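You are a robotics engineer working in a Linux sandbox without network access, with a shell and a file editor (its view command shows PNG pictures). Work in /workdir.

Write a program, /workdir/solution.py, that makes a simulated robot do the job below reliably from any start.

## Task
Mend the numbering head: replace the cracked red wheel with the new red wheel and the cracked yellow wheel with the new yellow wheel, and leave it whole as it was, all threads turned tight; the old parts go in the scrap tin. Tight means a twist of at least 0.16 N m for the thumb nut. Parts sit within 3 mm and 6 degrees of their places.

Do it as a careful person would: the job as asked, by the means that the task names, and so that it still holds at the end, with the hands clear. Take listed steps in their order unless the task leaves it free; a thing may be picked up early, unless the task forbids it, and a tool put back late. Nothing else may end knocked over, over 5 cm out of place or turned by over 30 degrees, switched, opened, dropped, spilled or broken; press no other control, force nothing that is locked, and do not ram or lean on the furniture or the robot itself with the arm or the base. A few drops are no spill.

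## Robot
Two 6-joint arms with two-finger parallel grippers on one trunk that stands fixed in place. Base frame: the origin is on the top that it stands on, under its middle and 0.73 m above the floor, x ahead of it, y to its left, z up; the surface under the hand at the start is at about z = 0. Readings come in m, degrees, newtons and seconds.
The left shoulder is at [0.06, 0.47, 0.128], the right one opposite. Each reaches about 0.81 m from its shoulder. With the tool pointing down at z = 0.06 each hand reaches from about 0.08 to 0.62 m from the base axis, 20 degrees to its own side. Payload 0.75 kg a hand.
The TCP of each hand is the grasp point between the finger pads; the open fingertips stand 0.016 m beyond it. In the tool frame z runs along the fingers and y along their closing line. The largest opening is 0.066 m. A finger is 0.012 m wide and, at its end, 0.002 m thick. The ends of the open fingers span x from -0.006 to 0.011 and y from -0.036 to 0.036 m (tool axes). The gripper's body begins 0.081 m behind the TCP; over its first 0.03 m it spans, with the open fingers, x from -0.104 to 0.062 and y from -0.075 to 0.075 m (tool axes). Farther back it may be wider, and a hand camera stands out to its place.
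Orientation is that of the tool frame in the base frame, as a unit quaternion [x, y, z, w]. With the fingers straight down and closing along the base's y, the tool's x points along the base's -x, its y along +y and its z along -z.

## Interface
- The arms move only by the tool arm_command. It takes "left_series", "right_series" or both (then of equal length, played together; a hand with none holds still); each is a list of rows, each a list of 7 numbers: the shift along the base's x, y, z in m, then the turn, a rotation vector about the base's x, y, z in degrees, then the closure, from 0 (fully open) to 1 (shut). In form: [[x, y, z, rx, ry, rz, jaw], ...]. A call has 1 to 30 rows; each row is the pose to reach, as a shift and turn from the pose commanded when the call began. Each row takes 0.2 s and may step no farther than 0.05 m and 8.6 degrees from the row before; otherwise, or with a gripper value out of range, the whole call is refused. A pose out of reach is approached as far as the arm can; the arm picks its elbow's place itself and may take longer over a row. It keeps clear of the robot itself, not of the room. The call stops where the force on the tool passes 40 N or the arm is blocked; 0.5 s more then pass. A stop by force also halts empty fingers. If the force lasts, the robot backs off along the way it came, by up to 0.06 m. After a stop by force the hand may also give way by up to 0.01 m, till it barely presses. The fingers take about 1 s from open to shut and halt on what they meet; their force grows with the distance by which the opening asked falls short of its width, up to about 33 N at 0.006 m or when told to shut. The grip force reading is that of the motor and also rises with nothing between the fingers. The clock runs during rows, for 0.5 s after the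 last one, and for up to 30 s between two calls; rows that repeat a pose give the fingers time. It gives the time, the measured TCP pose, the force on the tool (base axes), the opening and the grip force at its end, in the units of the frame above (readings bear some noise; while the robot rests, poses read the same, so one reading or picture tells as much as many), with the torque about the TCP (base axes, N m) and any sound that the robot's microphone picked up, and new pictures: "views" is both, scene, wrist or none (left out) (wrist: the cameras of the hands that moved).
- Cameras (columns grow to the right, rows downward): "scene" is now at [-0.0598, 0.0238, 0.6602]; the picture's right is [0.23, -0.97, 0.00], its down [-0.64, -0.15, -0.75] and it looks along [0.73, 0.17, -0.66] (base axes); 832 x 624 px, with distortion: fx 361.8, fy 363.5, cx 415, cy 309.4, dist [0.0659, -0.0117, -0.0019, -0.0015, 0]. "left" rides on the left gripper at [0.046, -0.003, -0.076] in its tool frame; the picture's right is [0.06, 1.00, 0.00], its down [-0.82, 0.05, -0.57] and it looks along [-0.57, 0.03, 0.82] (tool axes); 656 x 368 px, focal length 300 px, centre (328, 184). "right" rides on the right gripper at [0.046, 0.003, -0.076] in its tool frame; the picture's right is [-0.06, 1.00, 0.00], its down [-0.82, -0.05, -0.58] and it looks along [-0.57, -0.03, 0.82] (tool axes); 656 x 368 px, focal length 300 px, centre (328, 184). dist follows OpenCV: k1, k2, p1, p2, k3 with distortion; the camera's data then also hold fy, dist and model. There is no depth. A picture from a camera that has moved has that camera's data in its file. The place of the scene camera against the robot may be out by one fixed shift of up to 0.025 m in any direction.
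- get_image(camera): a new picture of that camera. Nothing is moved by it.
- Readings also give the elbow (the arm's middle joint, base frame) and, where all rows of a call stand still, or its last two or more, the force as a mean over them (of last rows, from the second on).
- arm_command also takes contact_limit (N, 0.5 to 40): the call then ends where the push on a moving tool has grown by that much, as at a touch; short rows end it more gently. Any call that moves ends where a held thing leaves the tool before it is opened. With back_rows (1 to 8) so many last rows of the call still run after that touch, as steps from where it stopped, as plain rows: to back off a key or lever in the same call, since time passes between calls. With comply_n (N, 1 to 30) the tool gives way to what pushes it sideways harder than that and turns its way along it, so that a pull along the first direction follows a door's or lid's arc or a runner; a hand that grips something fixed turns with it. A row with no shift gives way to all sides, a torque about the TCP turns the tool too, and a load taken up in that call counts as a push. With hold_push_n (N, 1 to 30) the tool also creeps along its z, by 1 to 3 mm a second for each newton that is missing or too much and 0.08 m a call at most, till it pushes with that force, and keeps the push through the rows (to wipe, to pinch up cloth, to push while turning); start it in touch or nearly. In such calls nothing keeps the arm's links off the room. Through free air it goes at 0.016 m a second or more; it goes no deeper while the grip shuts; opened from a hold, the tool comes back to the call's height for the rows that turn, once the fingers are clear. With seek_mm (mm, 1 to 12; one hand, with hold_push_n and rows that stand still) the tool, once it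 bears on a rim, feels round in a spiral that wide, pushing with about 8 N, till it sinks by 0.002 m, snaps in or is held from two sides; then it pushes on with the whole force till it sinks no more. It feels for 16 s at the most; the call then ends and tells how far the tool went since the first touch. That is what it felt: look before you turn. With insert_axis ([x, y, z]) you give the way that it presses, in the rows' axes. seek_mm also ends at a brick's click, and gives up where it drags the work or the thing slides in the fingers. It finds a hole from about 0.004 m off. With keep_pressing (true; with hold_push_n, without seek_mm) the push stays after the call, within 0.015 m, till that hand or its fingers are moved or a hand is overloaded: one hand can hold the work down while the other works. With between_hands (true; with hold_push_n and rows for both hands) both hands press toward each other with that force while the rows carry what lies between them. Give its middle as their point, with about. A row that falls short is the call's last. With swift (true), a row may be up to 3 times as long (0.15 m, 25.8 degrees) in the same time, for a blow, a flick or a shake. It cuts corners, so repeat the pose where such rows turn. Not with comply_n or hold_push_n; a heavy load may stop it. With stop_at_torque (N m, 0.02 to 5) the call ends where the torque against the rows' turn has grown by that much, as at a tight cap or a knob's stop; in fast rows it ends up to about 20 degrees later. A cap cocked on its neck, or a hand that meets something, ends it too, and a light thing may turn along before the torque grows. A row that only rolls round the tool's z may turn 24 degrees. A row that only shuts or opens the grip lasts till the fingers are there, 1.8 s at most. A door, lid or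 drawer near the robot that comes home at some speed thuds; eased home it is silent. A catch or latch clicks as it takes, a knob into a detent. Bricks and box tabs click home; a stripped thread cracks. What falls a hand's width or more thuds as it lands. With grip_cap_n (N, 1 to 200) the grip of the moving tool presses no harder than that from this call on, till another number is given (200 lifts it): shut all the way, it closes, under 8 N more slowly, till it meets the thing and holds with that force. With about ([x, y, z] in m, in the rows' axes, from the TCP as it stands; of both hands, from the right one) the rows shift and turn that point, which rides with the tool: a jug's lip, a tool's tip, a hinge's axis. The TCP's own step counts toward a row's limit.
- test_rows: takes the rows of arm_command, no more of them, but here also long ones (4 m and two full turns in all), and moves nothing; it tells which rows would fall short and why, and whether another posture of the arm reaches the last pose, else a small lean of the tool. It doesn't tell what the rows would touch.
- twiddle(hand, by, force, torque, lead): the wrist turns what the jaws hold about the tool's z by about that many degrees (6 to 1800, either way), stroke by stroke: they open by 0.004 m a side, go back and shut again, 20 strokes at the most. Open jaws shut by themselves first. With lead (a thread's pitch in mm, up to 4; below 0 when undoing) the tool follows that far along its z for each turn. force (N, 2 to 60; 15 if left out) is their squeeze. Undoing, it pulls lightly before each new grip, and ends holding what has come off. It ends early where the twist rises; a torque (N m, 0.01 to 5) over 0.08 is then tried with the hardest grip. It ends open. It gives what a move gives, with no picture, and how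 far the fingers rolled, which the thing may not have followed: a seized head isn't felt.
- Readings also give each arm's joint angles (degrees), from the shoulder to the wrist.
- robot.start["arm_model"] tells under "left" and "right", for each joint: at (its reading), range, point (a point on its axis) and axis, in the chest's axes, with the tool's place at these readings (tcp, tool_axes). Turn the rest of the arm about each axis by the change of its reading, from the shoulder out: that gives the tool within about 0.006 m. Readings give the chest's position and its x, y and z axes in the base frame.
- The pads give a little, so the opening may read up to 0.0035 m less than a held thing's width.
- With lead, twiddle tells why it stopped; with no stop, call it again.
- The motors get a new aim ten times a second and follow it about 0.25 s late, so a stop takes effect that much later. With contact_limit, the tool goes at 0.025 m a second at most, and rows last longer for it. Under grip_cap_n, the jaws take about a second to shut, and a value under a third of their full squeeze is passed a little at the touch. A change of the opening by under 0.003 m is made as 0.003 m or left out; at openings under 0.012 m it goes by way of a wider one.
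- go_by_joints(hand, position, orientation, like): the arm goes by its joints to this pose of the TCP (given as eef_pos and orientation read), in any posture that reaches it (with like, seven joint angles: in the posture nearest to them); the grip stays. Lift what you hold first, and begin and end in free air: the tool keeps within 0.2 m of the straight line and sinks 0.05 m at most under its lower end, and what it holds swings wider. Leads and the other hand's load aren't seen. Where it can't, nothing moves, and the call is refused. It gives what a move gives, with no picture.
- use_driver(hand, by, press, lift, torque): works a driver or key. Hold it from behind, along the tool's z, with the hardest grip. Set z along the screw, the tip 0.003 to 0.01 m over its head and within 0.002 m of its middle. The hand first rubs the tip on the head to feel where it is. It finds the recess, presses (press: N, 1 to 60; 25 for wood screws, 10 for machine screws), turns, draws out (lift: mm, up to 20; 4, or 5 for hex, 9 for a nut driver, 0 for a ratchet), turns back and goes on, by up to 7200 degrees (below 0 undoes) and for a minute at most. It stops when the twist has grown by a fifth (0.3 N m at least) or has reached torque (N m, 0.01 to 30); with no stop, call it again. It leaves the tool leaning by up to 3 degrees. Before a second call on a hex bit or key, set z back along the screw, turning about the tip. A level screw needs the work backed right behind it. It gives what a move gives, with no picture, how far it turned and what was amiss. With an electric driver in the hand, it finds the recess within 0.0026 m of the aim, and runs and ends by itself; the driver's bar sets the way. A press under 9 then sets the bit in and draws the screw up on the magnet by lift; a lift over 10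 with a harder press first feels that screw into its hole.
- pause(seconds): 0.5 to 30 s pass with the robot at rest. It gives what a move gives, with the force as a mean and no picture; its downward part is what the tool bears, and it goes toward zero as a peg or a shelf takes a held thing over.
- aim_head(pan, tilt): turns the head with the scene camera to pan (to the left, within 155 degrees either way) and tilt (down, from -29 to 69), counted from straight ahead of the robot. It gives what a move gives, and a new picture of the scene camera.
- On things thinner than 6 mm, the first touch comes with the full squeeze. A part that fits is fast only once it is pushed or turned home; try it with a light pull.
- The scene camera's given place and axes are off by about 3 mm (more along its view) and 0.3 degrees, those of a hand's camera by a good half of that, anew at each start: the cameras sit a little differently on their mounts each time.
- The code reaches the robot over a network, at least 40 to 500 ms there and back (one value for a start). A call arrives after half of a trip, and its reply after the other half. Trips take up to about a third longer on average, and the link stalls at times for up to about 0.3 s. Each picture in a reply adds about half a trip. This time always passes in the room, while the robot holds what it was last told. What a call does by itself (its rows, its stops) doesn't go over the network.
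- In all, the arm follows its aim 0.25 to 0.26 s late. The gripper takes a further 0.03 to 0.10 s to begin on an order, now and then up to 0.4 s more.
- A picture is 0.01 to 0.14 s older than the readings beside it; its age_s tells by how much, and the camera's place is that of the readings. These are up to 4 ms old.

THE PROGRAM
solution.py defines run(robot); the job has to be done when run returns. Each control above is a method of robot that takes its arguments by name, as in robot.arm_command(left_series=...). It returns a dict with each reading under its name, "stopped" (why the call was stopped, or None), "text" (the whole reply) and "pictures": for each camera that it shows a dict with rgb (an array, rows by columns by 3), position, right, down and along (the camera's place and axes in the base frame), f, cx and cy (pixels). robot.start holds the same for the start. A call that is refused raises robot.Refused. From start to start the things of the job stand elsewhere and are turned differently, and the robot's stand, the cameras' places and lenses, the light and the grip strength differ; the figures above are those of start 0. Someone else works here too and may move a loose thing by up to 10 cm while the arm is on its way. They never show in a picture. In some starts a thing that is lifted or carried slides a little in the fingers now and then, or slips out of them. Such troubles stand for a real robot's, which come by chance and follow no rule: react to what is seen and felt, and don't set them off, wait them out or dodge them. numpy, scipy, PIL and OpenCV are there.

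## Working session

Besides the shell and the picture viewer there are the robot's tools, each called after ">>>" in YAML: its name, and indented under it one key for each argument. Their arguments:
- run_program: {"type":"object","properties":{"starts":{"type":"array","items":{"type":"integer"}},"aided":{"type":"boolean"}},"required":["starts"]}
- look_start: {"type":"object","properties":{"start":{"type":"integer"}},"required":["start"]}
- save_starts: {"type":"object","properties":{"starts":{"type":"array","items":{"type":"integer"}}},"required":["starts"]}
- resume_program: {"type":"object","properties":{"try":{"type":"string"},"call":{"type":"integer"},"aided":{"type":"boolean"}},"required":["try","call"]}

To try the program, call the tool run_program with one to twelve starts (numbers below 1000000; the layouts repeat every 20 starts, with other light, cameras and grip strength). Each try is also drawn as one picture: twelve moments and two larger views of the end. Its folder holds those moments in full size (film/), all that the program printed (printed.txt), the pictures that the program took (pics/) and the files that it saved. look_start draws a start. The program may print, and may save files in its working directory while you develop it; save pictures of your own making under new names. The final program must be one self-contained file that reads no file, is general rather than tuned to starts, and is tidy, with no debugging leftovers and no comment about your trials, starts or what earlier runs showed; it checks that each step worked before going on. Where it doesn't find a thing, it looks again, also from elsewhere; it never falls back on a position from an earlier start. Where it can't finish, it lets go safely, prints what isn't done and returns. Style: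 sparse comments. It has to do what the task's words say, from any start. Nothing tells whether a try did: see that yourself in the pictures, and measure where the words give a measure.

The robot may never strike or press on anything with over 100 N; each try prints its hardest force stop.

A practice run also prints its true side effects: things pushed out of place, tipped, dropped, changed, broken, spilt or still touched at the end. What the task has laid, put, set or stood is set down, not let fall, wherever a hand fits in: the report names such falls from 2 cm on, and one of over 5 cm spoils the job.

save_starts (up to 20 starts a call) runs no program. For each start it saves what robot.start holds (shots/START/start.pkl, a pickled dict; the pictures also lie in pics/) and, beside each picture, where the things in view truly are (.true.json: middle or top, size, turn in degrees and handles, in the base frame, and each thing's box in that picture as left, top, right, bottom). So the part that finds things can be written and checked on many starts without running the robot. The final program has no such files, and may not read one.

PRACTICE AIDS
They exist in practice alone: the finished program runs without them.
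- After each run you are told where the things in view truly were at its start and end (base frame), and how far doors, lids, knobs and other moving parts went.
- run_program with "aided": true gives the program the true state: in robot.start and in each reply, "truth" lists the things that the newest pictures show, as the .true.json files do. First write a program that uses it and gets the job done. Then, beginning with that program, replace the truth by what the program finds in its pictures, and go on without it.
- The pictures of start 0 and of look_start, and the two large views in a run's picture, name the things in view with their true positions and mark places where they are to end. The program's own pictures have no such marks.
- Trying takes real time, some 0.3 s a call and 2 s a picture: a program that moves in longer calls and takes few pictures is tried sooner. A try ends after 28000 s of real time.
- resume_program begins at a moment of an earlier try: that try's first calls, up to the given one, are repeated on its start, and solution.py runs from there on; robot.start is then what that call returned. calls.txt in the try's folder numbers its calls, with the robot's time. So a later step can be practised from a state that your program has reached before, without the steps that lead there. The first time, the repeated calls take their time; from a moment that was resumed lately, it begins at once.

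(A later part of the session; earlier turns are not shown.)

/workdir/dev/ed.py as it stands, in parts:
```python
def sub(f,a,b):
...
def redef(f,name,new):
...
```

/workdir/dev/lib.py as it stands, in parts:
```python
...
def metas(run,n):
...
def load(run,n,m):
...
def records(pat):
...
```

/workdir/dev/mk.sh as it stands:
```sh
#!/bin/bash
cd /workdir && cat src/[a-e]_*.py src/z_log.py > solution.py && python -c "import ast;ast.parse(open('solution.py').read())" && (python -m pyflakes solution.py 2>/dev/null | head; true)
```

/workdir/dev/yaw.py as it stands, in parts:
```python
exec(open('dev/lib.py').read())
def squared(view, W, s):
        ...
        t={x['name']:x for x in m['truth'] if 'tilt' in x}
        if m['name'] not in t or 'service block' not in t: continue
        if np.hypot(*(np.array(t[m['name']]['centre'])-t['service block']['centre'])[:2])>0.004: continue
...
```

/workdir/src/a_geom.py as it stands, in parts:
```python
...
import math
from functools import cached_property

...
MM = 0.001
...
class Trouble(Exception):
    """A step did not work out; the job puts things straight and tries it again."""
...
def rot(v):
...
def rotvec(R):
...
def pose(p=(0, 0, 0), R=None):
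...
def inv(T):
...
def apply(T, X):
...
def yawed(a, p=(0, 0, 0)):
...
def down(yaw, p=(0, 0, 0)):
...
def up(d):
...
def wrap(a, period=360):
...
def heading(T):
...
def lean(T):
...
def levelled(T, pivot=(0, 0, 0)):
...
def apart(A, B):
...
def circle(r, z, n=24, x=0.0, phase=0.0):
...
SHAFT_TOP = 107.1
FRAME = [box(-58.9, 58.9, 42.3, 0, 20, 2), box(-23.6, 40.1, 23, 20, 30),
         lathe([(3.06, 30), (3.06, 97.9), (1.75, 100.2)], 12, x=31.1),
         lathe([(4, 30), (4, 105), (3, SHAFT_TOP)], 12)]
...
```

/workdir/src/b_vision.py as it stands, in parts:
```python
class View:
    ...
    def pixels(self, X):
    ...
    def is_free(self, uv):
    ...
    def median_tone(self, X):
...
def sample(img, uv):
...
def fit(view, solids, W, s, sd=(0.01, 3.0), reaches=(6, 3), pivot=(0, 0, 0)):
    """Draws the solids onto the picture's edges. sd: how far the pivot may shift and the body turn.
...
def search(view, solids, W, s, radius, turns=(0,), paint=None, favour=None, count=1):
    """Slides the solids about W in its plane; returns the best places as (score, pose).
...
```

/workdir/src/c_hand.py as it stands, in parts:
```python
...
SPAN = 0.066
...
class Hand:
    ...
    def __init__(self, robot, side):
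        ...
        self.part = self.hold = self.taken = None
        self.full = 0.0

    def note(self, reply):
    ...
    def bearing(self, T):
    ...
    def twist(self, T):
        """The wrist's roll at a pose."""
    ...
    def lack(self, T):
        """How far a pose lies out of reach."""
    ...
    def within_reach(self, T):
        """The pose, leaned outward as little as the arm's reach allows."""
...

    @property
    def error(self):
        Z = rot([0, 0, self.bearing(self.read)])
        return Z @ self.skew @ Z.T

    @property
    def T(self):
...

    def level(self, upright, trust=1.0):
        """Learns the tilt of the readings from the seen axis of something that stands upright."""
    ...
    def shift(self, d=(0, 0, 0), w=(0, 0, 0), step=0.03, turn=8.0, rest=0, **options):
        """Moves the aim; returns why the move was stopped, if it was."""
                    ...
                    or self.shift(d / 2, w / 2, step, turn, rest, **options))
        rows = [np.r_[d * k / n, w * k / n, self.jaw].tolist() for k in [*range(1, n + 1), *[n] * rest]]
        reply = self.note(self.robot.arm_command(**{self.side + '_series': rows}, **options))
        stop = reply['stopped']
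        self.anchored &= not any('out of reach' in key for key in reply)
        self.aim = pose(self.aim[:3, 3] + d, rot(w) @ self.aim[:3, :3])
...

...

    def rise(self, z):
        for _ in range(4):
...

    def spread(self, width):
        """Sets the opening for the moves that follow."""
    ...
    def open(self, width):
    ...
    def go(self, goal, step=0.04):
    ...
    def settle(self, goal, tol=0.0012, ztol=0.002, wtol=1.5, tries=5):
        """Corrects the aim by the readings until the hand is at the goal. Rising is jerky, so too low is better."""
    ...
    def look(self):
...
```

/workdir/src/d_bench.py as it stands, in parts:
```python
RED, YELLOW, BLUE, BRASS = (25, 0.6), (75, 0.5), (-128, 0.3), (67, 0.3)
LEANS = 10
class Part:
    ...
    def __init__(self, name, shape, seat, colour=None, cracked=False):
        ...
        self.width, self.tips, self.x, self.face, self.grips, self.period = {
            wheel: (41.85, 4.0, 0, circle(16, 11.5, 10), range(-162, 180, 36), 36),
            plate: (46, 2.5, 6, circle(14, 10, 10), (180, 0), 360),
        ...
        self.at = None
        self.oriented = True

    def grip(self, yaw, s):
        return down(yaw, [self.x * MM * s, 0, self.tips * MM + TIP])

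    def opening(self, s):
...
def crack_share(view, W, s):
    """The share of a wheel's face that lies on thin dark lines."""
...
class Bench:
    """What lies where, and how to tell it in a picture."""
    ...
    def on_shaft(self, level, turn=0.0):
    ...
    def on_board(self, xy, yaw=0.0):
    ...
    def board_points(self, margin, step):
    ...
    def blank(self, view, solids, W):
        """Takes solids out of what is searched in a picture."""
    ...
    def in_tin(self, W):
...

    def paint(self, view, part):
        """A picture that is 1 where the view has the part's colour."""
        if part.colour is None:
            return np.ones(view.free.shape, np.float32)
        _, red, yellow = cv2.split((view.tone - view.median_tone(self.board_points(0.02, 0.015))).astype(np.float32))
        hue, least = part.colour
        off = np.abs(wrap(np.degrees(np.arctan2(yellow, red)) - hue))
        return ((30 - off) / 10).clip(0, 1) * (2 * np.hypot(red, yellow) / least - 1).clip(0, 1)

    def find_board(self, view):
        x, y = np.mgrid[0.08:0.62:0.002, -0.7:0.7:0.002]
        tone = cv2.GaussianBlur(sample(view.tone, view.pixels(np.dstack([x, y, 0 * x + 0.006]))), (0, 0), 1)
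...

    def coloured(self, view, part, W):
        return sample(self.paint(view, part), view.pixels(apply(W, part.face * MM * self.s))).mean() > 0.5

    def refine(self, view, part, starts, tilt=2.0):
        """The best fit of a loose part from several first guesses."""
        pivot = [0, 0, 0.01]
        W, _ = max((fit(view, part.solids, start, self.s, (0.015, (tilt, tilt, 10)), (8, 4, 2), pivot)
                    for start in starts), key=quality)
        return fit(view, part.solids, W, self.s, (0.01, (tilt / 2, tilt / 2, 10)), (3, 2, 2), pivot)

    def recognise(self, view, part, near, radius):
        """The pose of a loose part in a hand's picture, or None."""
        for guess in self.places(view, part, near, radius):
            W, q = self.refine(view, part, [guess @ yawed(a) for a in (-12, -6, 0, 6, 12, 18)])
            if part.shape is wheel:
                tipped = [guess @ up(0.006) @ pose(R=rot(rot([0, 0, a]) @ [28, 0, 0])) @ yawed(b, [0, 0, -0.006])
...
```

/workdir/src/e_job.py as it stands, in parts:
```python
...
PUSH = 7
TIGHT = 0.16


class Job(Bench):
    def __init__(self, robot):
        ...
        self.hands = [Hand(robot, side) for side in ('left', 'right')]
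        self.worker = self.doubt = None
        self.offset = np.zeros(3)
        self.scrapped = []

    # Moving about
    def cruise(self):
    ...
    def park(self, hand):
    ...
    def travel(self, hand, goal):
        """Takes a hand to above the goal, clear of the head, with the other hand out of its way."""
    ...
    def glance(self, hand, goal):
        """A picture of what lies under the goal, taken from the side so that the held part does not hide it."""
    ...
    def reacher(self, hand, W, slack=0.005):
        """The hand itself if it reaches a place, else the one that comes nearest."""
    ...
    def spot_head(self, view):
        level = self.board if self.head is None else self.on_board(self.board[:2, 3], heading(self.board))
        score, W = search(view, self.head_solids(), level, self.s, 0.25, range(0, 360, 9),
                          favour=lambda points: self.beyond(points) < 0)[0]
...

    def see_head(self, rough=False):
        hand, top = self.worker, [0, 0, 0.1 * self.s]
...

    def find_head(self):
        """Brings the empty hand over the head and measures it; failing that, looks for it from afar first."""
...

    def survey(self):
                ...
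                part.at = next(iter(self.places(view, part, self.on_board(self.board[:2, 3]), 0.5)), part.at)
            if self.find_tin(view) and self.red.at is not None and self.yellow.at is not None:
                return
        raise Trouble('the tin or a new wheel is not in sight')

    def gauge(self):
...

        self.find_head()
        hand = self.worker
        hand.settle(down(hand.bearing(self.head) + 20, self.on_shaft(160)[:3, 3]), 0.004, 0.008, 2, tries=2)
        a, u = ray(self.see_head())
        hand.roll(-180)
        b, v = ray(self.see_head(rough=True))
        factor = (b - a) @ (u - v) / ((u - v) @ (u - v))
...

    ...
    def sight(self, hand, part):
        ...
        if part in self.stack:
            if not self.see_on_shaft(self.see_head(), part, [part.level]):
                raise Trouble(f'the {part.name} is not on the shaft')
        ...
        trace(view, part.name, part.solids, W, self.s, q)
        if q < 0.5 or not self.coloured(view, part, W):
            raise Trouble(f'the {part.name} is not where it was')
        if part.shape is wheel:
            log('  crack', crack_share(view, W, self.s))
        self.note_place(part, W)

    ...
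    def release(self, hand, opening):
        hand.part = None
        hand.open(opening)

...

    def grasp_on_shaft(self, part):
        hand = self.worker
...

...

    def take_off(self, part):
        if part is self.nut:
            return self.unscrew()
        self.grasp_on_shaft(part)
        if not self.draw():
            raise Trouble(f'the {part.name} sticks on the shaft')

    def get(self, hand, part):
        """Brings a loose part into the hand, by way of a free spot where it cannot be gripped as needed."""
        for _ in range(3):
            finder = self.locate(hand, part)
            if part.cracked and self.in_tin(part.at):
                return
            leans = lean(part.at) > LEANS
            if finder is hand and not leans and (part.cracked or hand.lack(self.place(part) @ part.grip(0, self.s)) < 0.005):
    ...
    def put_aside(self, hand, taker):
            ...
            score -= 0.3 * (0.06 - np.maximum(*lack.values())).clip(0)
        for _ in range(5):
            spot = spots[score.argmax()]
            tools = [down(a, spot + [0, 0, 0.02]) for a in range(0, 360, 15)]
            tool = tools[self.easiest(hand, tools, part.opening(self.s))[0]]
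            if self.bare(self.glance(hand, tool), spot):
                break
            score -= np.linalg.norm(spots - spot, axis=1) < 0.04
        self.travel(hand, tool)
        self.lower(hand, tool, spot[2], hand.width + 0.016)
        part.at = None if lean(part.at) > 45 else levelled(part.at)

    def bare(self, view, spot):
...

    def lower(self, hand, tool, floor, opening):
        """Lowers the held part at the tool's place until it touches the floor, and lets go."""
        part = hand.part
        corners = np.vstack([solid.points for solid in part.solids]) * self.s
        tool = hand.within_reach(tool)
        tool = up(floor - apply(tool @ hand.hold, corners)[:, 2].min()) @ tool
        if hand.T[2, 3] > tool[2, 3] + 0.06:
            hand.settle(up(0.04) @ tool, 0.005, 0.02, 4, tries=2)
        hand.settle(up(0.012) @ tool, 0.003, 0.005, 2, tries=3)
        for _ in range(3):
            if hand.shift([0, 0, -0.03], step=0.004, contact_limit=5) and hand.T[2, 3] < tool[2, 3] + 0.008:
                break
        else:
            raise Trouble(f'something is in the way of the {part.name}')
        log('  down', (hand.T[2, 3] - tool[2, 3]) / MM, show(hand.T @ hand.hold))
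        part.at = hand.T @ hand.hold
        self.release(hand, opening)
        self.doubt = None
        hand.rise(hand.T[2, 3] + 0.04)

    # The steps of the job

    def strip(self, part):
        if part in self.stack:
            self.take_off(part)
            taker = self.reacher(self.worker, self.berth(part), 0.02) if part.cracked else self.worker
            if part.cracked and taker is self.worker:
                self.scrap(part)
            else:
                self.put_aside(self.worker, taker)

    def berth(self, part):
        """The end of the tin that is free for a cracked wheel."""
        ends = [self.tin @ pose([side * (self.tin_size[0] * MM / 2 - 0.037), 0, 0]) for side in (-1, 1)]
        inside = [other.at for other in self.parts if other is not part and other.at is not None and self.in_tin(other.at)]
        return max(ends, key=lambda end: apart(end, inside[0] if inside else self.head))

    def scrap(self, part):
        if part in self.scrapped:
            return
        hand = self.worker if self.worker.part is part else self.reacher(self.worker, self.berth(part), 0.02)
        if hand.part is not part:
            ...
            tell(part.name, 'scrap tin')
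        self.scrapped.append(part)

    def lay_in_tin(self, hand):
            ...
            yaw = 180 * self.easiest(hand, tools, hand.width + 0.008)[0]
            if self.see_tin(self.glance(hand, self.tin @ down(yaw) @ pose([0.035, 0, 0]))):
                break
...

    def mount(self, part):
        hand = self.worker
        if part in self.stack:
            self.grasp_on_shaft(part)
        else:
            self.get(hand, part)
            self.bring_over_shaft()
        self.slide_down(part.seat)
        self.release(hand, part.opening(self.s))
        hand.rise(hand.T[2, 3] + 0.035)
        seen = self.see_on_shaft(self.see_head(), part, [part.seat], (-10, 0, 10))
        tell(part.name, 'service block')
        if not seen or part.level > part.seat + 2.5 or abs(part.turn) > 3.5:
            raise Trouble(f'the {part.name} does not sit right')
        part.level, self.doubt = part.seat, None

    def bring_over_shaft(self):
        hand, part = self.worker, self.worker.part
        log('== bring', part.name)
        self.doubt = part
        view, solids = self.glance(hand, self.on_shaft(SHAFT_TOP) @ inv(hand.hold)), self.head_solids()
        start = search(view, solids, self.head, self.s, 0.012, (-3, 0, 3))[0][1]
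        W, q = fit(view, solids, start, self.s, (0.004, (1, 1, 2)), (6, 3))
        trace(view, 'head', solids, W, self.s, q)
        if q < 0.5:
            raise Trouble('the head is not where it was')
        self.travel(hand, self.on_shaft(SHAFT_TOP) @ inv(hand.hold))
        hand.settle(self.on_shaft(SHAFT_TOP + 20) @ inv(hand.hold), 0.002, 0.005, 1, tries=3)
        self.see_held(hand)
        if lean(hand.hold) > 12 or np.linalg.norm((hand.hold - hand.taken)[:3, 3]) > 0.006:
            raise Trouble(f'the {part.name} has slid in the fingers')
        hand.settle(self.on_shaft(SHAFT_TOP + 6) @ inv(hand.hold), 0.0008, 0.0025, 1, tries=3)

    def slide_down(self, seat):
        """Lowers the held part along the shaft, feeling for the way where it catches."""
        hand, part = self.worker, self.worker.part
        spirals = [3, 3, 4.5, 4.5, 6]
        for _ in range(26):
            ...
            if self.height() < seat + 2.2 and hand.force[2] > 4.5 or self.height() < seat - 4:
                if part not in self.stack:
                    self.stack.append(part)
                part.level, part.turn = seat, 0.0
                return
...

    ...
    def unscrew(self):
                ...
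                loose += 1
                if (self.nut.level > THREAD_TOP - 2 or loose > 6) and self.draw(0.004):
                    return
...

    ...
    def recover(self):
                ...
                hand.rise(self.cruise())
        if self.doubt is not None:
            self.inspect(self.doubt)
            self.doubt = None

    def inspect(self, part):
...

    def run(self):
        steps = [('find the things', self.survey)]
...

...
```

```bash
cd /workdir && python - <<'E'
import re,glob,numpy as np
R={}
for f in sorted(glob.glob('runs/01[56]_start*/log.txt')):
    if re.search('016_start(13|15)',f): continue
    want=False
    for l in open(f):
        if l.startswith('====='): step=l
        if l.startswith('== grasp'): kind=('wheel' if 'wheel' in l else 'plate' if 'plate' in l else 'nut')+(' shaft' if 'take off' in step else ' loose')
        if l.startswith('  taken'): tk=eval(l.split('taken')[1]); want=True
        if l.startswith('  held') and want:
            a=eval(l.split('held')[1].split('loose')[0]); b=eval(l[l.rindex('['):]); want=False
            R.setdefault(kind,[]).append([tk[0],tk[2],a[0],a[2],b[0],b[2],b[3],b[4]])
np.set_printoptions(precision=1,suppress=True)
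for k,v in R.items():
    v=np.array(v); print(k,len(v)); print(np.percentile(v,[0,10,50,90,100],axis=0))
E
```

```text
nut shaft 15
[[ -2.6 -25.9  -2.6 -25.1  -2.4 -25.3  -0.9  -1.2]
 [ -1.1 -23.5  -1.  -24.2  -1.4 -24.2  -0.8  -1. ]
 [  0.  -21.4  -0.2 -22.   -0.2 -22.    0.   -0.4]
 [  1.4 -19.7   1.7 -19.5   1.8 -19.4   0.7   0.4]
 [  1.5 -16.6   2.1 -15.6   2.1 -15.5   1.1   0.7]]
plate shaft 15
[[ -4.9 -20.1  -4.  -22.4  -3.9 -25.1  -6.6  -1.2]
 [  4.4 -19.4   4.3 -19.8   4.6 -21.   -4.8  -0.7]
 [  5.6 -18.8   6.  -18.7   6.1 -18.7  -0.8  -0.2]
 [  6.7 -16.1   6.7 -16.3   8.2 -16.6  -0.3   0.5]
 [  7.5 -15.    7.6 -15.4   8.6 -16.3  -0.2   2.6]]
wheel shaft 45
[[ -2.4 -21.9  -2.4 -23.5  -2.3 -23.4  -1.2  -1.2]
 [ -1.5 -20.4  -1.3 -22.8  -1.4 -22.7  -0.6  -0.7]
 [  0.1 -19.    0.5 -20.6   0.4 -20.3   0.3   0.1]
 [  1.1 -18.    2.3 -19.1   2.  -18.9   1.8   0.9]
 [  3.6 -15.5   3.7 -17.1   3.3 -16.7   2.1   2.1]]
wheel loose 80
[[ -2.6 -21.5  -2.1 -24.7  -2.1 -23.  -25.   -4.1]
 [ -1.1 -20.9  -1.1 -22.8  -1.  -22.   -0.8  -0.9]
 [  0.  -19.8   0.7 -20.7   0.4 -20.6   0.4   0.2]
 [  1.2 -17.5   2.3 -18.1   1.8 -18.2   3.2   2. ]
 [  2.9 -15.5   4.7 -16.3   3.2 -16.6   6.6   3.6]]
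plate loose 14
[[ -6.9 -20.4  -8.2 -22.1  -8.2 -20.3  -0.6  -1.5]
 [ -6.6 -19.8  -8.1 -20.4  -8.2 -19.6  -0.6  -1.2]
 [ -5.5 -18.4  -5.4 -18.4  -5.7 -18.5   0.1  -0.2]
 [  5.1 -17.2   4.8 -16.4   4.8 -16.5   2.    0.4]
 [  6.6 -17.    7.1 -15.2   7.1 -14.9   3.7   2.3]]
nut loose 15
[[ -1.3 -23.1  -0.5 -24.9  -0.4 -24.8  -0.4  -1.6]
 [ -1.  -22.8  -0.2 -24.2  -0.3 -24.2  -0.3  -1.3]
 [ -0.1 -21.8   0.2 -22.    0.1 -22.    0.5  -0.7]
 [  0.6 -20.6   1.7 -20.4   1.3 -20.3   2.1   0.2]
 [  1.6 -20.4   2.3 -19.7   2.  -19.7   4.4   0.5]]
```

```bash
cd /workdir && cat > dev/hyp.py <<'E'
exec(open('dev/lib.py').read())
import random
recs=[(run,n,m) for run,n,m in records('01[56]_start*') if m.get('name')=='head' and m['truth'] and m['pic']['f']<330 and not run.endswith(('13','15')) and not any('held' in k.get('name','') for k in metas(run,n))]
random.seed(1); random.shuffle(recs)
full=[(wheel,30),(wheel,44),(wheel,58),(wheel,72),(plate,85.3),(nut,95.8)]
def solids(k): return FRAME+[s for f,l in full[:k] for s in f(l)]
R={}
for run,n,m in recs:
    t={x['name']:x for x in m['truth'] if 'tilt' in x}
    if 'service block' not in t or lean(m['W'])>1.5 or (run=='016_start0' and 280<n<600): continue
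    on=[x for k,x in t.items() if k.split()[-1] in('wheel','plate','nut') and np.hypot(*(np.array(x['centre'])-t['service block']['centre'])[:2])<0.012]
    if not on: continue
    top=max(on,key=lambda x:x['centre'][2])['name']
    k={'white':1,'red':2,'blue':3,'yellow':4,'end':5,'thumb':6}[top.replace('cracked ','').split()[0]]
    if len(R.setdefault(k,[]))>=25: continue
    v=load(run,n,m)
    if (v.T[2,3]-m['W'][2,3])<0.22: continue
    qs=[]
    for kk in (k-1,k,k+1):
        if not 0<=kk<=6: qs+=[np.nan]*2; continue
        W0=levelled(m['W'],[0,0,.1])
        st=search(v,solids(kk),W0,m['s'],0.02,(-4,0,4))[0][1]
        W,q=fit(v,solids(kk),st,m['s'],(0.005,0.7),(8,4,2),[0,0,0.1*m['s']])
        q2=np.nan
        if kk:
            f,l=full[kk-1]
            q2=max(fit(v,f(),W@up((l+d)*MM*m['s']),m['s'],((0.0007,0.0007,0.002),(0.5,0.5,4)),(6,3,2))[1] for d in ((0,3,6) if kk==6 else (0,)))
        qs+=[q,q2]
    R[k].append(qs)
for k in sorted(R):
    A=np.array(R[k])
    if len(A):
        print(k,len(A),'less(q,top) true more  min',np.min(A,0),'max',np.max(A,0),'margin q',np.min(A[:,2]-A[:,0]).round(2),np.min(A[:,2]-A[:,4]).round(2),'top',np.min(A[:,3]-A[:,1]).round(2),np.min(A[:,3]-A[:,5]).round(2))
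E
time python dev/hyp.py
```

```text
2 21 less(q,top) true more  min [0.58 0.45 0.72 0.74 0.59 0.62] max [0.7  0.59 0.79 0.8  0.73 0.8 ] margin q 0.05 0.05 top 0.18 -0.02
3 17 less(q,top) true more  min [0.59 0.39 0.71 0.74 0.59 0.48] max [0.68 0.51 0.8  0.81 0.69 0.78] margin q 0.1 0.07 top 0.28 -0.0
4 25 less(q,top) true more  min [0.54 0.41 0.68 0.6  0.37 0.36] max [0.7  0.76 0.8  0.81 0.73 0.71] margin q 0.02 0.04 top 0.02 0.07
5 18 less(q,top) true more  min [0.29 0.1  0.77 0.79 0.56 0.09] max [0.52 0.39 0.83 0.83 0.67 0.29] margin q 0.27 0.13 top 0.43 0.51
6 25 less(q,top) true more  min [0.69 0.72 0.63 0.71  nan  nan] max [0.8  0.8  0.8  0.84  nan  nan] margin q -0.15 nan top -0.02 nan
real	0m22.926s
user	0m22.742s
sys	0m0.340s
```

```bash
cd /workdir && cat > dev/col.py <<'E'
exec(open('dev/lib.py').read())
R={}
def baize(v,H):
    # grey points near the head
    P=apply(H,[[x,y,0] for x in np.r_[-0.16:-0.07:0.01,0.07:0.13:0.01] for y in np.arange(-0.03,0.12,0.01)])
    return v.median_tone(P)
for run,n,m in records('01[3-6]_start*'):
    if m.get('name')!='head' or not m['truth'] or m['pic']['f']>330: continue
    t={x['name']:x for x in m['truth'] if 'tilt' in x}
    if 'service block' not in t or (run=='016_start0' and 280<n<600): continue
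    on=[x for k,x in t.items() if k.split()[-1] in('wheel','plate','nut') and np.hypot(*(np.array(x['centre'])-t['service block']['centre'])[:2])<0.012]
    if not on: continue
    top=max(on,key=lambda x:x['centre'][2])['name'].replace('cracked ','').split()[0]
    if len([1 for r in R.get(top,[]) if r[0]==run])>=4: continue
    lv={'white':41.5,'red':55.5,'blue':69.5,'yellow':83.5,'end':95.3,'thumb':113}[top]
    v=load(run,n,m); b=baize(v,m['W'])
    if not b.any(): continue
    c=v.median_tone(apply(m['W'],circle({'end':14,'thumb':8.5}.get(top,16),lv,20)*MM*m['s']))-b
    R.setdefault(top,[]).append((run,n,c[0],np.degrees(np.arctan2(c[2],c[1])),np.hypot(c[1],c[2])))
for k,v in R.items():
    A=np.array([r[2:] for r in v]); print(k,len(A)); print(np.percentile(A,[0,5,50,95,100],axis=0).T)
E
python dev/col.py; grep -h -B1 "crack " runs/01[3-6]*/log.txt | grep -v "^--" | paste - - | awk '{print ($3=="cracked"?"C":"N"), $NF}' | sort | uniq -c | awk '{printf "%s:%s x%s  ",$2,$3,$1}'; echo; grep -h "contact_limit" runs/016*/log.txt | sed -E 's/.*F \[([^]]*)\].*contact_limit.: 5\}(.{0,60}).*/\1 \2/' | awk '{print $3, $4}' | sort -n | tr '\n' ';'
```

```text
thumb 96
[[ -0.93  -0.77  -0.42   0.63   0.89]
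 [ 54.09  55.1   67.99  79.23 104.06]
 [  0.35   0.53   0.8    0.98   1.22]]
end 70
[[  -0.45   -0.25    0.27    0.71    0.92]
 [-168.78 -167.56   49.62  113.71  159.98]
 [   0.      0.01    0.04    0.16    0.22]]
yellow 78
[[-0.57 -0.25  0.11  0.38  0.45]
 [66.46 67.77 77.7  84.26 84.57]
 [ 0.75  0.84  1.29  1.75  2.07]]
blue 73
[[  -0.42   -0.31   -0.14    0.1     0.26]
 [-134.5  -133.71 -127.7  -117.74 -116.15]
 [   0.5     0.53    0.59    0.73    0.76]]
red 74
[[-0.82 -0.56 -0.23 -0.02  0.08]
 [10.93 11.23 24.25 40.71 43.58]
 [ 0.95  1.14  1.34  1.61  1.69]]
white 22
[[  0.21   0.26   0.53   0.73   0.85]
 [ 49.94  52.56  83.46 116.31 117.6 ]
 [  0.04   0.05   0.08   0.13   0.14]]
C:0.032 x1  C:0.033 x2  C:0.035 x1  C:0.038 x1  C:0.039 x2  C:0.041 x3  C:0.042 x3  C:0.043 x1  C:0.045 x5  C:0.046 x3  C:0.047 x3  C:0.048 x3  C:0.049 x2  C:0.05 x9  C:0.051 x10  C:0.052 x9  C:0.053 x4  C:0.054 x2  N:0.0 x132  
-0.9 stopped;-0.8 stopped;-0.8 stopped;-0.3 stopped;-0.3 stopped;-0.1 stopped;-0.1 stopped;-0.1 stopped;0.0 stopped;0.1 stopped;0.1 stopped;0.2 stopped;0.2 stopped;0.3 stopped;0.3 stopped;0.4 stopped;0.5 stopped;0.9 stopped;0.9 stopped;0.9 stopped;0.9 stopped;0.9 stopped;1.0 stopped;1.0 stopped;1.0 stopped;1.1 stopped;1.2 stopped;1.3 stopped;1.4 stopped;1.4 stopped;1.4 stopped;1.5 stopped;1.7 stopped;1.7 stopped;2.0 stopped;2.1 stopped;2.1 stopped;2.1 stopped;2.2 stopped;2.3 stopped;2.3 stopped;2.5 stopped;2.6 stopped;2.7 stopped;2.9 stopped;3.0 stopped;3.1 stopped;3.1 stopped;3.2 stopped;3.2 stopped;3.2 stopped;3.3 stopped;3.5 stopped;3.5 stopped;3.5 stopped;3.5 stopped;3.7 stopped;3.7 stopped;3.8 stopped;3.9 stopped;4.0 stopped;4.0 stopped;4.0 stopped;4.0 stopped;4.1 stopped;4.1 stopped;4.1 stopped;4.2 stopped;4.2 stopped;4.3 stopped;4.4 stopped;4.4 stopped;4.5 stopped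;4.5 stopped;4.5 stopped;4.5 stopped;4.5 stopped;4.5 stopped;4.6 stopped;4.6 stopped;4.6 stopped;4.7 stopped;4.7 stopped;4.7 stopped;4.8 stopped;5.0 stopped;5.1 stopped;5.2 stopped;5.2 stopped;5.4 stopped;5.5 stopped;5.8 stopped;5.8 stopped;5.9 stopped;6.0 stopped;6.3 stopped;
```

```bash
cd /workdir && cp -r src src_016 && cat > /tmp/p1.py <<'EOF'
exec(open('dev/ed.py').read())
# ---- bench
sub('d',"wheel: (41.85, 4.0, 0,","wheel: (41.85, 3.5, 0,")
sub('d','''    def grip(self, yaw, s):''','''    @property
    def seated(self):
        return self.shape is nut or abs(self.level - self.seat) < 5 and abs(self.turn) < 3.8

    def grip(self, yaw, s):''')
redef('d','crack_share','''
def face_map(view, W, s):
    """A grid on a wheel's top face, as complex numbers, and its pixels."""
    x, y = np.mgrid[-25:25:0.25, -25:25:0.25]
    return x + 1j * y, view.pixels(apply(W, np.dstack([x, y, 0 * x + 11.55]) * MM * s))


def is_cracked(view, W, s):
    grid, uv = face_map(view, W, s)
    red = sample(view.rgb, uv)[..., 0].copy()
    face = (np.abs(np.abs(grid) - 15.8) < 3) & view.is_free(uv)
    lines = (red < 0.85 * cv2.medianBlur(red, 17) - 3) & face
    log('  crack', lines.sum() / (face.sum() + 1))
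    return lines.sum() > 0.015 * face.sum()


def squared(view, W, s):
    """A wheel's pose, turned so that its ten sides run along the edges in the picture."""
    grid, uv = face_map(view, W, s)
    gx, gy = np.gradient(cv2.GaussianBlur(sample(view.tone, uv), (0, 0), 2), axis=(0, 1))
    g = ((gx + 1j * gy) ** 2).sum(2)
    radial = np.real(g * np.conj(grid) ** 2) > 0.6 * np.abs(g * grid ** 2)
    g = g[(np.abs(np.abs(grid) - 21.2) < 1.6) & radial & view.is_free(uv)]
    return W @ yawed(np.angle((np.sqrt(np.abs(g)) * np.exp(5j * np.angle(g))).sum(), deg=True) / 10)
''')
redef('d','head_solids','''
    def head_solids(self, count=None):
        return FRAME + [solid for part in self.stack[:count] for solid in part.shape(part.level)]
''')
redef('d','paint','''
    def paint(self, view, part):
        """A picture that is 1 where the view has the part's colour. Brass may glare white."""
        _, red, yellow = cv2.split((view.tone - view.median_tone(self.board_points(0.02, 0.015))).astype(np.float32))
        if part.colour is None:
            return (4 - 10 * np.hypot(red, yellow)).clip(0, 1)
        hue, least = part.colour
        off = np.abs(wrap(np.degrees(np.arctan2(yellow, red)) - hue))
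        match = ((30 - off) / 10).clip(0, 1) * (2 * np.hypot(red, yellow) / least - 1).clip(0, 1)
        return np.maximum(match, (part.colour is BRASS) & (view.rgb[..., :2].min(2) > 215))
''')
redef('d','refine','''
    def refine(self, view, part, starts, tilt=2.0):
        """The best fit of a loose part from several first guesses."""
        pivot = [0, 0, 0.01]
        W, _ = max((fit(view, part.solids, start, self.s, (0.015, (tilt, tilt, 10)), (8, 4, 2), pivot)
                    for start in starts), key=quality)
        return self.polish(view, part, W, 0.01, tilt / 2, pivot)

    def polish(self, view, part, W, shift, tilt, pivot=(0, 0, 0)):
        W, turn = (squared(view, W, self.s), 0.05) if part.shape is wheel else (W, 10)
        return fit(view, part.solids, W, self.s, (shift, (tilt, tilt, turn)), (3, 2, 2), pivot)
''')
redef('d','see_on_shaft','''
    def see_on_shaft(self, view, part, levels, head=None):
        """Measures how high and how turned a part sits on the shaft; False if it is not there."""
        head, play = self.head if head is None else head, (0.0007, 0.0007, 0.004)
        W, _ = max((fit(view, part.solids, head @ yawed(part.turn + turn, [0, 0, level * MM * self.s]), self.s,
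                        (play, (0.5, 0.5, 8)), (8, 4, 2)) for level in levels for turn in (-10, 0, 10)), key=quality)
        W, q = self.polish(view, part, W, play, 0.5)
        trace(view, part.name, part.solids, W, self.s, q)
        local = inv(head) @ W
        if q < 0.5 or np.hypot(*local[:2, 3]) > 0.004 or not (part is self.nut or self.coloured(view, part, W)):
            return False
        part.level, part.turn = local[2, 3] / MM / self.s, wrap(heading(local), part.period)
        log('  on shaft', part.name, part.level, part.turn, local[:2, 3] / MM)
        return True
''')
redef('d','coloured','''
    def coloured(self, view, part, W):
        uv = view.pixels(apply(W, part.face * MM * self.s))
        free = view.is_free(uv)
        return (sample(self.paint(view, part), uv) * free).sum() > 0.5 * free.sum()
''')
sub('d',"circle(16, 11.5, 10)","circle(16, 11.5, 14)")
# ---- hand
sub('c','''        rows = [np.r_[d * k / n, w * k / n, self.jaw].tolist() for k in [*range(1, n + 1), *[n] * rest]]
        reply = self.note(self.robot.arm_command(**{self.side + '_series': rows}, **options))
        stop = reply['stopped']
''','''        return self.play([np.r_[d, w] * k / n for k in [*range(1, n + 1), *[n] * rest]], **options)

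    def play(self, path, **options):
        rows = [[*map(float, row), self.jaw] for row in path]
        reply = self.note(self.robot.arm_command(**{self.side + '_series': rows}, **options))
        stop, d, w = reply['stopped'], rows[-1][:3], rows[-1][3:6]
''')
sub('c','''    def rise(self, z):''','''    def wobble(self, by):
        tilts = (1, 0), (0, 0), (-1, 0), (0, 1), (0, 0), (0, -1), (0, 0)
        self.play([[0, 0, 0, by * x, by * y, 0] for x, y in tilts for _ in range(3 if x or y else 1)])

    def rise(self, z):''')
sub('c',"        self.full = 0.0\n","        self.full, self.balks = 0.0, 0\n")
# ---- job
sub('e',"        self.scrapped = []\n","        self.scrapped, self.shunned = [], []\n        self.surveyed = self.tight = False\n")
redef('e','see_head','''
    def note_head(self, view, fits, trust):
        """Takes the best of some fits as the head's pose, and its axis as upright."""
        hand = self.worker
        W, q = max(fits, key=quality)
        trace(view, 'head', self.head_solids(5), W, self.s, q)
        if q < 0.55:
            raise Trouble('the head is not where it was')
        seen = inv(view.T) @ W
        hand.level(W[:3, 2], trust)
        view.T = hand.T @ hand.mount
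        self.head = levelled(view.T @ seen, [0, 0, 0.1 * self.s])
        log('    head', show(self.head), 'skew', rotvec(hand.skew))
        return view

    def catch_head(self):
        """Measures the head while the tilt of the hand's readings is still unknown."""
        view, solids = self.worker.look(), self.head_solids()
        tilts = [pose(R=rot([x, y, 0])) for x, y in ((0, 0), (3, 0), (-3, 0), (0, 3), (0, -3))]
        starts = [search(view, solids, self.head @ tilt, self.s, 0.06, range(-12, 13, 4))[0][1] for tilt in tilts]
        return self.note_head(view, [fit(view, solids, start, self.s, (0.02, 6), (12, 8, 4, 2), [0, 0, 0.1 * self.s])
                                     for start in starts], 1.0)

    def track_head(self, view, radius, unsure=0):
        """Fits of the head near its last place, with up to so many of its topmost parts left out."""
        turns = np.arange(-round(radius / 0.01), round(radius / 0.01) + 1) * 2.5
        for count in range(max(len(self.stack[:5]) - unsure, 0), len(self.stack[:5]) + 1):
            solids = self.head_solids(count)
            for start in self.head, search(view, solids, self.head, self.s, radius, turns)[0][1]:
                yield fit(view, solids, start, self.s, (0.005, 1.5), (8, 4, 2), [0, 0, 0.1 * self.s])

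    def see_head(self, radius=0.008, unsure=0):
        view = self.worker.look()
        return self.note_head(view, self.track_head(view, radius, unsure), 0.3 if unsure else 0.7)
''')
redef('e','find_head','''
    def find_head(self, see):
        """Brings the empty hand over the head to see it; failing that, looks for it from afar first."""
        hand, views = self.worker, self.overviews()
        while True:
            hand.spread(SPAN)
            hand.rise(self.cruise())
            self.travel(hand, down(hand.bearing(self.head) + 20, self.head[:3, 3]))
            try:
                return see()
            except Trouble:
                if not any(self.spot_head(view) for view in views):
                    raise
''')
sub('e','''self.yellow.at is not None:
                return
''','''self.yellow.at is not None:
                self.surveyed = True
                return
''')
sub('e','''        self.find_head()
        hand = self.worker
        hand.settle(down(hand.bearing''','''        hand = self.worker = min(self.hands, key=lambda hand: hand.lack(down(0, self.on_shaft(160)[:3, 3])))
        self.find_head(self.catch_head)
        hand.settle(down(hand.bearing''')
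sub('e',"ray(self.see_head(rough=True))","ray(self.catch_head())")
sub('e','''        if part.shape is wheel:
            log('  crack', crack_share(view, W, self.s))
''','''        for twin in self.parts:
            if part.colour in (RED, YELLOW) and twin.colour is part.colour and twin is not part and twin not in self.stack:
                if is_cracked(view, W, self.s) == twin.cracked:
                    twin.at, twin.oriented, part.at, part.oriented = W, False, None, False
                    raise Trouble(f'the {twin.name} lies in place of the {part.name}')
''')
redef('e','draw','''
    def draw(self, level=SHAFT_TOP + 8, step=0.008):
        """Draws the held part up the shaft, too gently to lift the block; False if it holds fast."""
        hand, start = self.worker, self.height()
        line = hand.read[:2, 3].copy()
        for _ in range(30):
            if self.height() > level:
                return True
            hand.shift([*(line - hand.read[:2, 3]) / 3, step if self.height() < start + 7 else 0.014])
            if self.height() > SHAFT_TOP + 8 and hand.part in self.stack:
                self.stack.remove(hand.part)
            if hand.force[2] < -6.5:
                hand.shift([0, 0, -step])
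                break
        return False
''')
redef('e','take_off','''
    def take_off(self, part):
        """Lifts a part a little, rocks it so that the one below does not cling to it, and draws it off."""
        if part is self.nut:
            return self.unscrew()
        hand, self.doubt = self.worker, part
        self.grasp(hand, part, min(self.fitting(part), key=lambda yaw: abs(
            hand.twist(self.head @ part.grip(yaw, self.s)) - hand.twist(hand.T))))
        part.oriented = part.seated or part.shape is not wheel
        if self.draw(self.height() + 3, 0.006):
            hand.wobble(4)
        if not self.draw():
            raise Trouble(f'the {part.name} sticks on the shaft')
''')
redef('e','grasp_on_shaft','')
sub('e','''        for _ in range(5):
            spot = spots[score.argmax()]
''','''        for _ in range(5):
            spot = spots[np.argmax(score - sum(np.linalg.norm(spots - bad, axis=1) < 0.04 for bad in self.shunned[-5:]))]
            self.shunned.append(spot)
''')
sub('e','''            score -= np.linalg.norm(spots - spot, axis=1) < 0.04
''','')
sub('e','''        part.at = None if lean(part.at) > 45 else levelled(part.at)
''','''        self.shunned.clear()
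        part.oriented &= lean(part.at) < LEANS or part.shape is not wheel
        part.at = levelled(part.at) if lean(part.at) < 45 else self.on_board(spot)
''')
redef('e','lower','''
    def lower(self, hand, tool, floor, opening):
        """Lowers the held part at the tool's place until it touches the floor, and lets go.

        Each failure widens what passes for the floor, so that the hand gets rid of the part in the end."""
        part, slack = hand.part, 0.008 + 0.008 * hand.balks
        hand.balks += 1
        corners = np.vstack([solid.points for solid in part.solids]) * self.s
        tool = hand.within_reach(tool)
        tool = up(floor - apply(tool @ hand.hold, corners)[:, 2].min()) @ tool
        if hand.T[2, 3] > tool[2, 3] + slack + 0.052:
            hand.settle(up(slack + 0.032) @ tool, 0.005, 0.02, 4, tries=2)
        hand.settle(up(slack + 0.004) @ tool, 0.003, 0.005, 2, tries=3)
        for _ in range(4):
            if hand.shift([0, 0, -0.03], step=0.004, contact_limit=5) and hand.T[2, 3] < tool[2, 3] + slack:
                break
        else:
            raise Trouble(f'something is in the way of the {part.name}')
        log('  down', (hand.T[2, 3] - tool[2, 3]) / MM, show(hand.T @ hand.hold))
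        part.at = hand.T @ hand.hold
        self.release(hand, opening)
        self.doubt = None
        hand.rise(hand.T[2, 3] + 0.04)
''')
sub('e','''        hand.part = None
        hand.open(opening)''','''        hand.part, hand.balks = None, 0
        hand.open(opening)''')
redef('e','strip','''
    def strip(self, part):
        self.take_off(part)
        taker = self.reacher(self.worker, self.berth(part), 0.02) if part.cracked else self.worker
        if not part.cracked or taker is not self.worker:
            self.put_aside(self.worker, taker)
''')
redef('e','berth','''
    def berth(self, part):
        """The place for a cracked wheel: the far end of the tin, or midway in the room that the other one leaves."""
        end = self.tin_size[0] * MM / 2
        for other in self.parts:
            if other is not part and other.at is not None and self.in_tin(other.at):
                x = (inv(self.tin) @ other.at)[0, 3]
                return self.tin @ pose([(x - math.copysign(end + 0.015, x)) / 2, 0, 0])
        return max((self.tin @ pose([side * (end - 0.037), 0, 0]) for side in (-1, 1)), key=lambda W: apart(W, self.head))
''')
sub('e','''        if part in self.scrapped:
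            return
''','')
sub('e',"pose([0.035, 0, 0])","pose([0.065, 0, 0])")
redef('e','mount','''
    def mount(self, part):
        hand = self.worker
        self.get(hand, part)
        self.bring_over_shaft()
        self.slide_down(part.seat)
        self.release(hand, part.opening(self.s))
        hand.rise(hand.T[2, 3] + 0.035)
        seen = self.see_on_shaft(self.see_head(), part, [part.seat])
        tell(part.name, 'service block')
        if not seen or not part.seated:
            raise Trouble(f'the {part.name} does not sit right')
        part.level, self.doubt = part.seat, None
''')
redef('e','bring_over_shaft','''
    def bring_over_shaft(self):
        hand, part = self.worker, self.worker.part
        log('== bring', part.name)
        self.doubt = part
        view = self.glance(hand, self.on_shaft(SHAFT_TOP) @ inv(hand.hold))
        W, q = max(self.track_head(view, 0.012), key=quality)
        trace(view, 'head', self.head_solids(), W, self.s, q)
        if q < 0.55 or apart(W @ up(0.1), self.head) > 0.008:
            raise Trouble('the head is not where it was')
        for below in self.stack[-1:]:
            if not self.see_on_shaft(view, below, [below.seat], W) or not below.seated:
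                raise Trouble(f'the {below.name} does not sit right')
            below.level = below.seat
        self.travel(hand, self.on_shaft(SHAFT_TOP) @ inv(hand.hold))
        hand.settle(self.on_shaft(SHAFT_TOP + 20) @ inv(hand.hold), 0.002, 0.005, 1, tries=3)
        self.see_held(hand)
        if lean(hand.hold) > 12 or np.linalg.norm((hand.hold - hand.taken)[:3, 3]) > 0.006:
            raise Trouble(f'the {part.name} has slid in the fingers')
        hand.settle(self.on_shaft(SHAFT_TOP + 6) @ inv(hand.hold), 0.0008, 0.0025, 1, tries=3)
''')
sub('e','''                if part not in self.stack:
                    self.stack.append(part)
''','''                self.stack.append(part)
''')
sub('e',"self.draw(0.004)","self.draw(step=0.004)")
sub('e','''        tell(part.name, 'service block')
        self.doubt = None

    def tighten''','''        tell(part.name, 'service block')
        self.tight, self.doubt = True, None

    def tighten''')
sub('e','''        if self.doubt is not None:
            self.inspect(self.doubt)
            self.doubt = None
''','''        if self.doubt is not None:
            self.inspect()
''')
redef('e','inspect','''
    def inspect(self):
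        """Measures the head anew and looks which parts are on its shaft."""
        if self.doubt not in self.stack:
            self.stack.append(self.doubt)
            self.doubt.level = self.doubt.seat
        view = self.find_head(lambda: self.see_head(0.05, unsure=2))
        for part in self.stack[:-3:-1]:
            if self.see_on_shaft(view, part, np.arange(part.seat, SHAFT_TOP + 1, 4)):
                part.at = None
                break
            self.stack.pop()
            part.oriented &= part.at is not None or part.shape is not wheel
        self.doubt = None
''')
redef('e','attempt','')
s=open('src/e_job.py').read()
s=s[:s.index('    def run(self):')]+'''    def steps(self):
        """What remains to be done, from how things stand now."""
        wanted = [self.white, self.red, self.blue, self.yellow, self.plate, self.nut]
        right = 0
        while right < len(self.stack) and self.stack[right] is wanted[right] and wanted[right].seated:
            right += 1
        steps = [('find the things', self.survey)] * (not self.surveyed)
        loose = [part for part in self.parts if part.cracked and part not in self.stack + self.scrapped]
        for part in loose + self.stack[right:][::-1]:
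            steps += [(f'take off the {part.name}', self.strip, part)] * (part in self.stack)
            steps += [(f'scrap the {part.name}', self.scrap, part)] * part.cracked
        steps += [(f'put on the {part.name}', self.mount, part) for part in wanted[right:-1]]
        return steps + [('tighten the thumb nut', self.screw_on)] * (not self.tight)

    def attempt(self, step, *args):
        """Does a step, after putting things straight if the last one failed; True if it worked."""
        try:
            if self.trouble:
                self.recover()
                self.trouble = None
            else:
                step(*args)
        except (Trouble, self.robot.Refused) as trouble:
            self.trouble = trouble
            log('TROUBLE', trouble)
            budget()
        return not self.trouble

    def run(self):
        failures = Counter()
        while self.steps():
            name, *step = self.steps()[0]
            log('=====', name)
            failures[name] += not self.attempt(*step)
            if failures[name] > PATIENCE:
                print(f'Stopped, as {self.trouble}. Not done: ' + ', '.join(step[0] for step in self.steps()) + '.')
                break
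        for _ in range(PATIENCE):
            self.doubt = self.trouble = None
            if self.attempt(self.withdraw):
                return
        print(f'The hands are not clear, as {self.trouble}.')

    def withdraw(self):
        self.empty_hands()
        for hand in self.hands:
            self.park(hand)


def run(robot):
    Job(robot).run()
'''
open('src/e_job.py','w').write(s)
sub('e',"TIGHT = 0.16\n","TIGHT = 0.16\nPATIENCE = 6\n")
sub('e',"self.worker = self.doubt = None","self.worker = self.doubt = self.trouble = None")
sub('a',"from functools","from collections import Counter\nfrom functools")
redef('e','recover','''
    def empty_hands(self):
        for hand in self.hands:
            part = hand.part
            if part is not None and part not in self.stack:
                hand.part = None
                hand.shift(rest=1)
                if hand.width > hand.full - 0.008:
                    hand.part = part
                    self.put_aside(hand, hand)
                    self.doubt = self.stack[-1] if self.stack else None
                    continue
                part.at = self.on_board(hand.T[:2, 3])
                part.oriented = part.shape is not wheel
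            if not hand.parked:
                self.release(hand, max(hand.width, hand.full + 0.012))
                hand.rise(self.cruise())

    def recover(self):
        """Leaves both hands empty and clear, and finds out what became of the part that was being handled."""
        self.empty_hands()
        if self.doubt is not None:
            self.inspect()
''')
EOF
python /tmp/p1.py && dev/mk.sh && sed -n '/def attempt/,/def withdraw/p' src/e_job.py | head -5
```

```text
    def attempt(self, step, *args):
        """Does a step, after putting things straight if the last one failed; True if it worked."""
        try:
            if self.trouble:
                self.recover()
```

```bash
cd /workdir && cat > /tmp/p2.py <<'EOF'
exec(open('dev/ed.py').read())
redef('d','head_solids','''
    def head_solids(self, count=None):
        return FRAME + [solid for part in self.stack[:count] for solid in part.shape(part.seat if part.seated else part.level)]
''')
sub('d',"        self.oriented = True\n","        self.oriented, self.scrapped = True, False\n")
sub('e',"        part.level, self.doubt = part.seat, None\n","        self.doubt = None\n")
sub('e',"            below.level = below.seat\n","")
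sub('e',"        self.scrapped, self.shunned = [], []\n","        self.shunned = []\n")
sub('e',"        self.scrapped.append(part)\n","        part.scrapped = True\n")
sub('e',"if part.cracked and part not in self.stack + self.scrapped]","if part.cracked and not part.scrapped and part not in self.stack]")
sub('e','''        for twin in self.parts:
            if part.colour in (RED, YELLOW) and twin.colour is part.colour and twin is not part and twin not in self.stack:
                if is_cracked(view, W, self.s) == twin.cracked:
                    twin.at, twin.oriented, part.at, part.oriented = W, False, None, False
                    raise Trouble(f'the {twin.name} lies in place of the {part.name}')
''','''        twin = {self.red: self.old_red, self.yellow: self.old_yellow}.get(part)
        if twin and is_cracked(view, W, self.s):
            twin.at, twin.scrapped, part.at, part.oriented = W, False, None, False
            raise Trouble(f'the {twin.name} lies in place of the {part.name}')
''')
sub('e','''                    hand.part = part
                    self.put_aside(hand, hand)
                    self.doubt = self.stack[-1] if self.stack else None
''','''                    hand.part, doubt = part, self.doubt
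                    self.put_aside(hand, hand)
                    self.doubt = doubt
''')
sub('e','''"""Does a step, after putting things straight if the last one failed; True if it worked."""''','''"""Does a step or, if the last one failed, puts things straight instead; True if that worked."""''')
EOF
python /tmp/p2.py && dev/mk.sh && cat > dev/gl.py <<'E'
exec(open('dev/lib.py').read())
B=Bench(); R={}
Q=[]
def trace(view,name,solids,W,s,q,**k): Q.append(q)
for run,n,m in records(sys.argv[1]):
    if m.get('name')!='head' or not m['truth'] or m['pic']['f']>330: continue
    glance=any('held' in k.get('name','') for k in metas(run,n))
    if glance!=(sys.argv[2]=='g'): continue
    t={x['name']:x for x in m['truth'] if 'tilt' in x}
    if 'service block' not in t or (run=='016_start0' and 280<n<600): continue
    on=[x for k,x in t.items() if k.split()[-1] in('wheel','plate','nut') and np.hypot(*(np.array(x['centre'])-t['service block']['centre'])[:2])<0.012]
    if not on: continue
    top=max(on,key=lambda x:x['centre'][2]); part=[p for p in B.parts if p.name==top['name']][0]
    if part is B.nut and n%5: continue
    v=load(run,n,m); B.s=m['s']; B.head=m['W']; B.board=m['W']@yawed(0,[-0.05,0.04,0]); B.half=np.array([0.33,0.12]); part.turn=0
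    for k in metas(run,n):
        if 'held' in k.get('name',''): B.blank(v,[p for p in B.parts if p.name==k['name'][5:]][0].solids,k['W'])
    ok=B.see_on_shaft(v,part,[part.seat] if part is not B.nut else [96,100,104])
    e=wrap(part.turn-(top['yaw']-t['service block']['yaw']),part.period)
    if not ok or abs(e)>2 or not part.seated: print(run,n,part.name,ok,round(Q[-1],2),round(part.level-part.seat,1),round(part.turn,1),round(e,1))
    if ok: R.setdefault(part.name,[]).append([Q[-1],part.level-part.seat,e])
for k,v in R.items(): print(k,len(v),*np.percentile(v,[0,50,100],axis=0).T)
E
python dev/gl.py '01[3-6]_start*' g; python dev/gl.py '01[56]_start*' n
```

```text
014_start2 411 blue wheel True 0.71 0.7 1.3 2.3
015_start7 210 white wheel True 0.77 3.0 -1.1 -2.1
016_start17 383 red wheel False 0.49 3.0 0 -2.0
016_start17 437 blue wheel True 0.64 -1.1 -2.5 -3.5
white wheel 16 [0.68 0.73 0.78] [0.13 1.53 4.18] [-2.15 -0.17  1.37]
red wheel 15 [0.69 0.73 0.77] [0.82 1.94 3.36] [-1.6   0.38  1.19]
blue wheel 17 [0.64 0.71 0.73] [-1.14  0.99  2.19] [-3.51  0.1   2.28]
yellow wheel 15 [0.65 0.73 0.79] [-1.48  1.12  1.79] [-1.25 -0.16  1.14]
end plate 16 [0.7  0.79 0.82] [-0.88 -0.29  0.12] [-0.91 -0.02  0.75]
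015_start0 30 thumb nut False 0.37 -0.2 0 0.0
015_start5 356 blue wheel True 0.77 9.0 -0.3 -0.3
015_start6 184 cracked red wheel True 0.78 2.7 -4.0 -0.0
015_start6 188 cracked red wheel True 0.69 1.5 -4.1 -0.1
015_start7 308 blue wheel True 0.78 9.6 0.1 -0.9
016_start11 334 white wheel True 0.73 5.7 -2.1 -1.1
016_start14 214 blue wheel True 0.78 0.7 8.1 0.1
016_start14 216 blue wheel True 0.78 1.0 7.9 -0.1
016_start14 218 blue wheel True 0.69 1.0 8.2 0.2
016_start14 421 yellow wheel True 0.69 1.2 5.3 0.3
016_start14 426 yellow wheel True 0.63 0.4 5.6 0.6
016_start14 428 yellow wheel True 0.7 2.2 5.2 0.2
016_start14 431 yellow wheel True 0.68 1.8 5.3 0.3
016_start14 439 yellow wheel True 0.68 2.4 -5.7 -0.7
016_start14 443 yellow wheel True 0.66 3.8 -5.2 -0.2
016_start14 446 yellow wheel True 0.72 6.5 -4.8 0.2
016_start14 448 yellow wheel True 0.72 5.1 -4.9 0.1
016_start14 450 yellow wheel True 0.67 0.9 -5.3 -0.3
016_start15 154 cracked yellow wheel False 0.47 1.9 0 0.0
016_start15 165 cracked yellow wheel False 0.38 2.5 0 0.0
016_start15 168 cracked yellow wheel True 0.75 6.3 0.7 0.7
016_start17 251 blue wheel True 0.79 0.6 -4.7 -0.7
016_start17 253 blue wheel True 0.76 1.3 -5.0 -1.0
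016_start17 255 blue wheel True 0.7 1.1 -4.7 -0.7
016_start17 399 blue wheel False 0.48 1.1 0 0.0
016_start17 404 blue wheel True 0.79 -5.0 0.1 0.1
016_start17 407 blue wheel True 0.77 -5.8 -0.2 -0.2
016_start17 409 blue wheel True 0.72 -6.1 -0.7 -0.7
016_start17 412 blue wheel False 0.5 -6.1 0 0.0
016_start17 419 blue wheel True 0.66 -8.3 -0.4 -1.4
016_start17 459 yellow wheel True 0.74 -5.4 3.0 0.0
thumb nut 88 [0.7  0.81 0.84] [-3.    4.45  9.87] [-0.47 -0.01  0.49]
end plate 57 [0.67 0.81 0.84] [-0.56 -0.05  0.9 ] [-1.12 -0.    0.92]
cracked yellow wheel 45 [0.7  0.75 0.82] [-0.32  1.26  6.3 ] [-1.02  0.16  1.34]
blue wheel 73 [0.66 0.76 0.81] [-8.31  0.79  9.62] [-1.78 -0.13  1.09]
cracked red wheel 53 [0.66 0.74 0.81] [0.9  1.99 3.2 ] [-1.44  0.3   1.38]
white wheel 4 [0.7  0.72 0.75] [1.68 2.75 5.69] [-1.07 -0.33 -0.17]
red wheel 17 [0.53 0.71 0.79] [-1.04  1.01  1.63] [-1.59 -0.21  1.04]
yellow wheel 28 [0.63 0.71 0.79] [-5.4   1.29  6.47] [-1.06  0.02  0.64]
```

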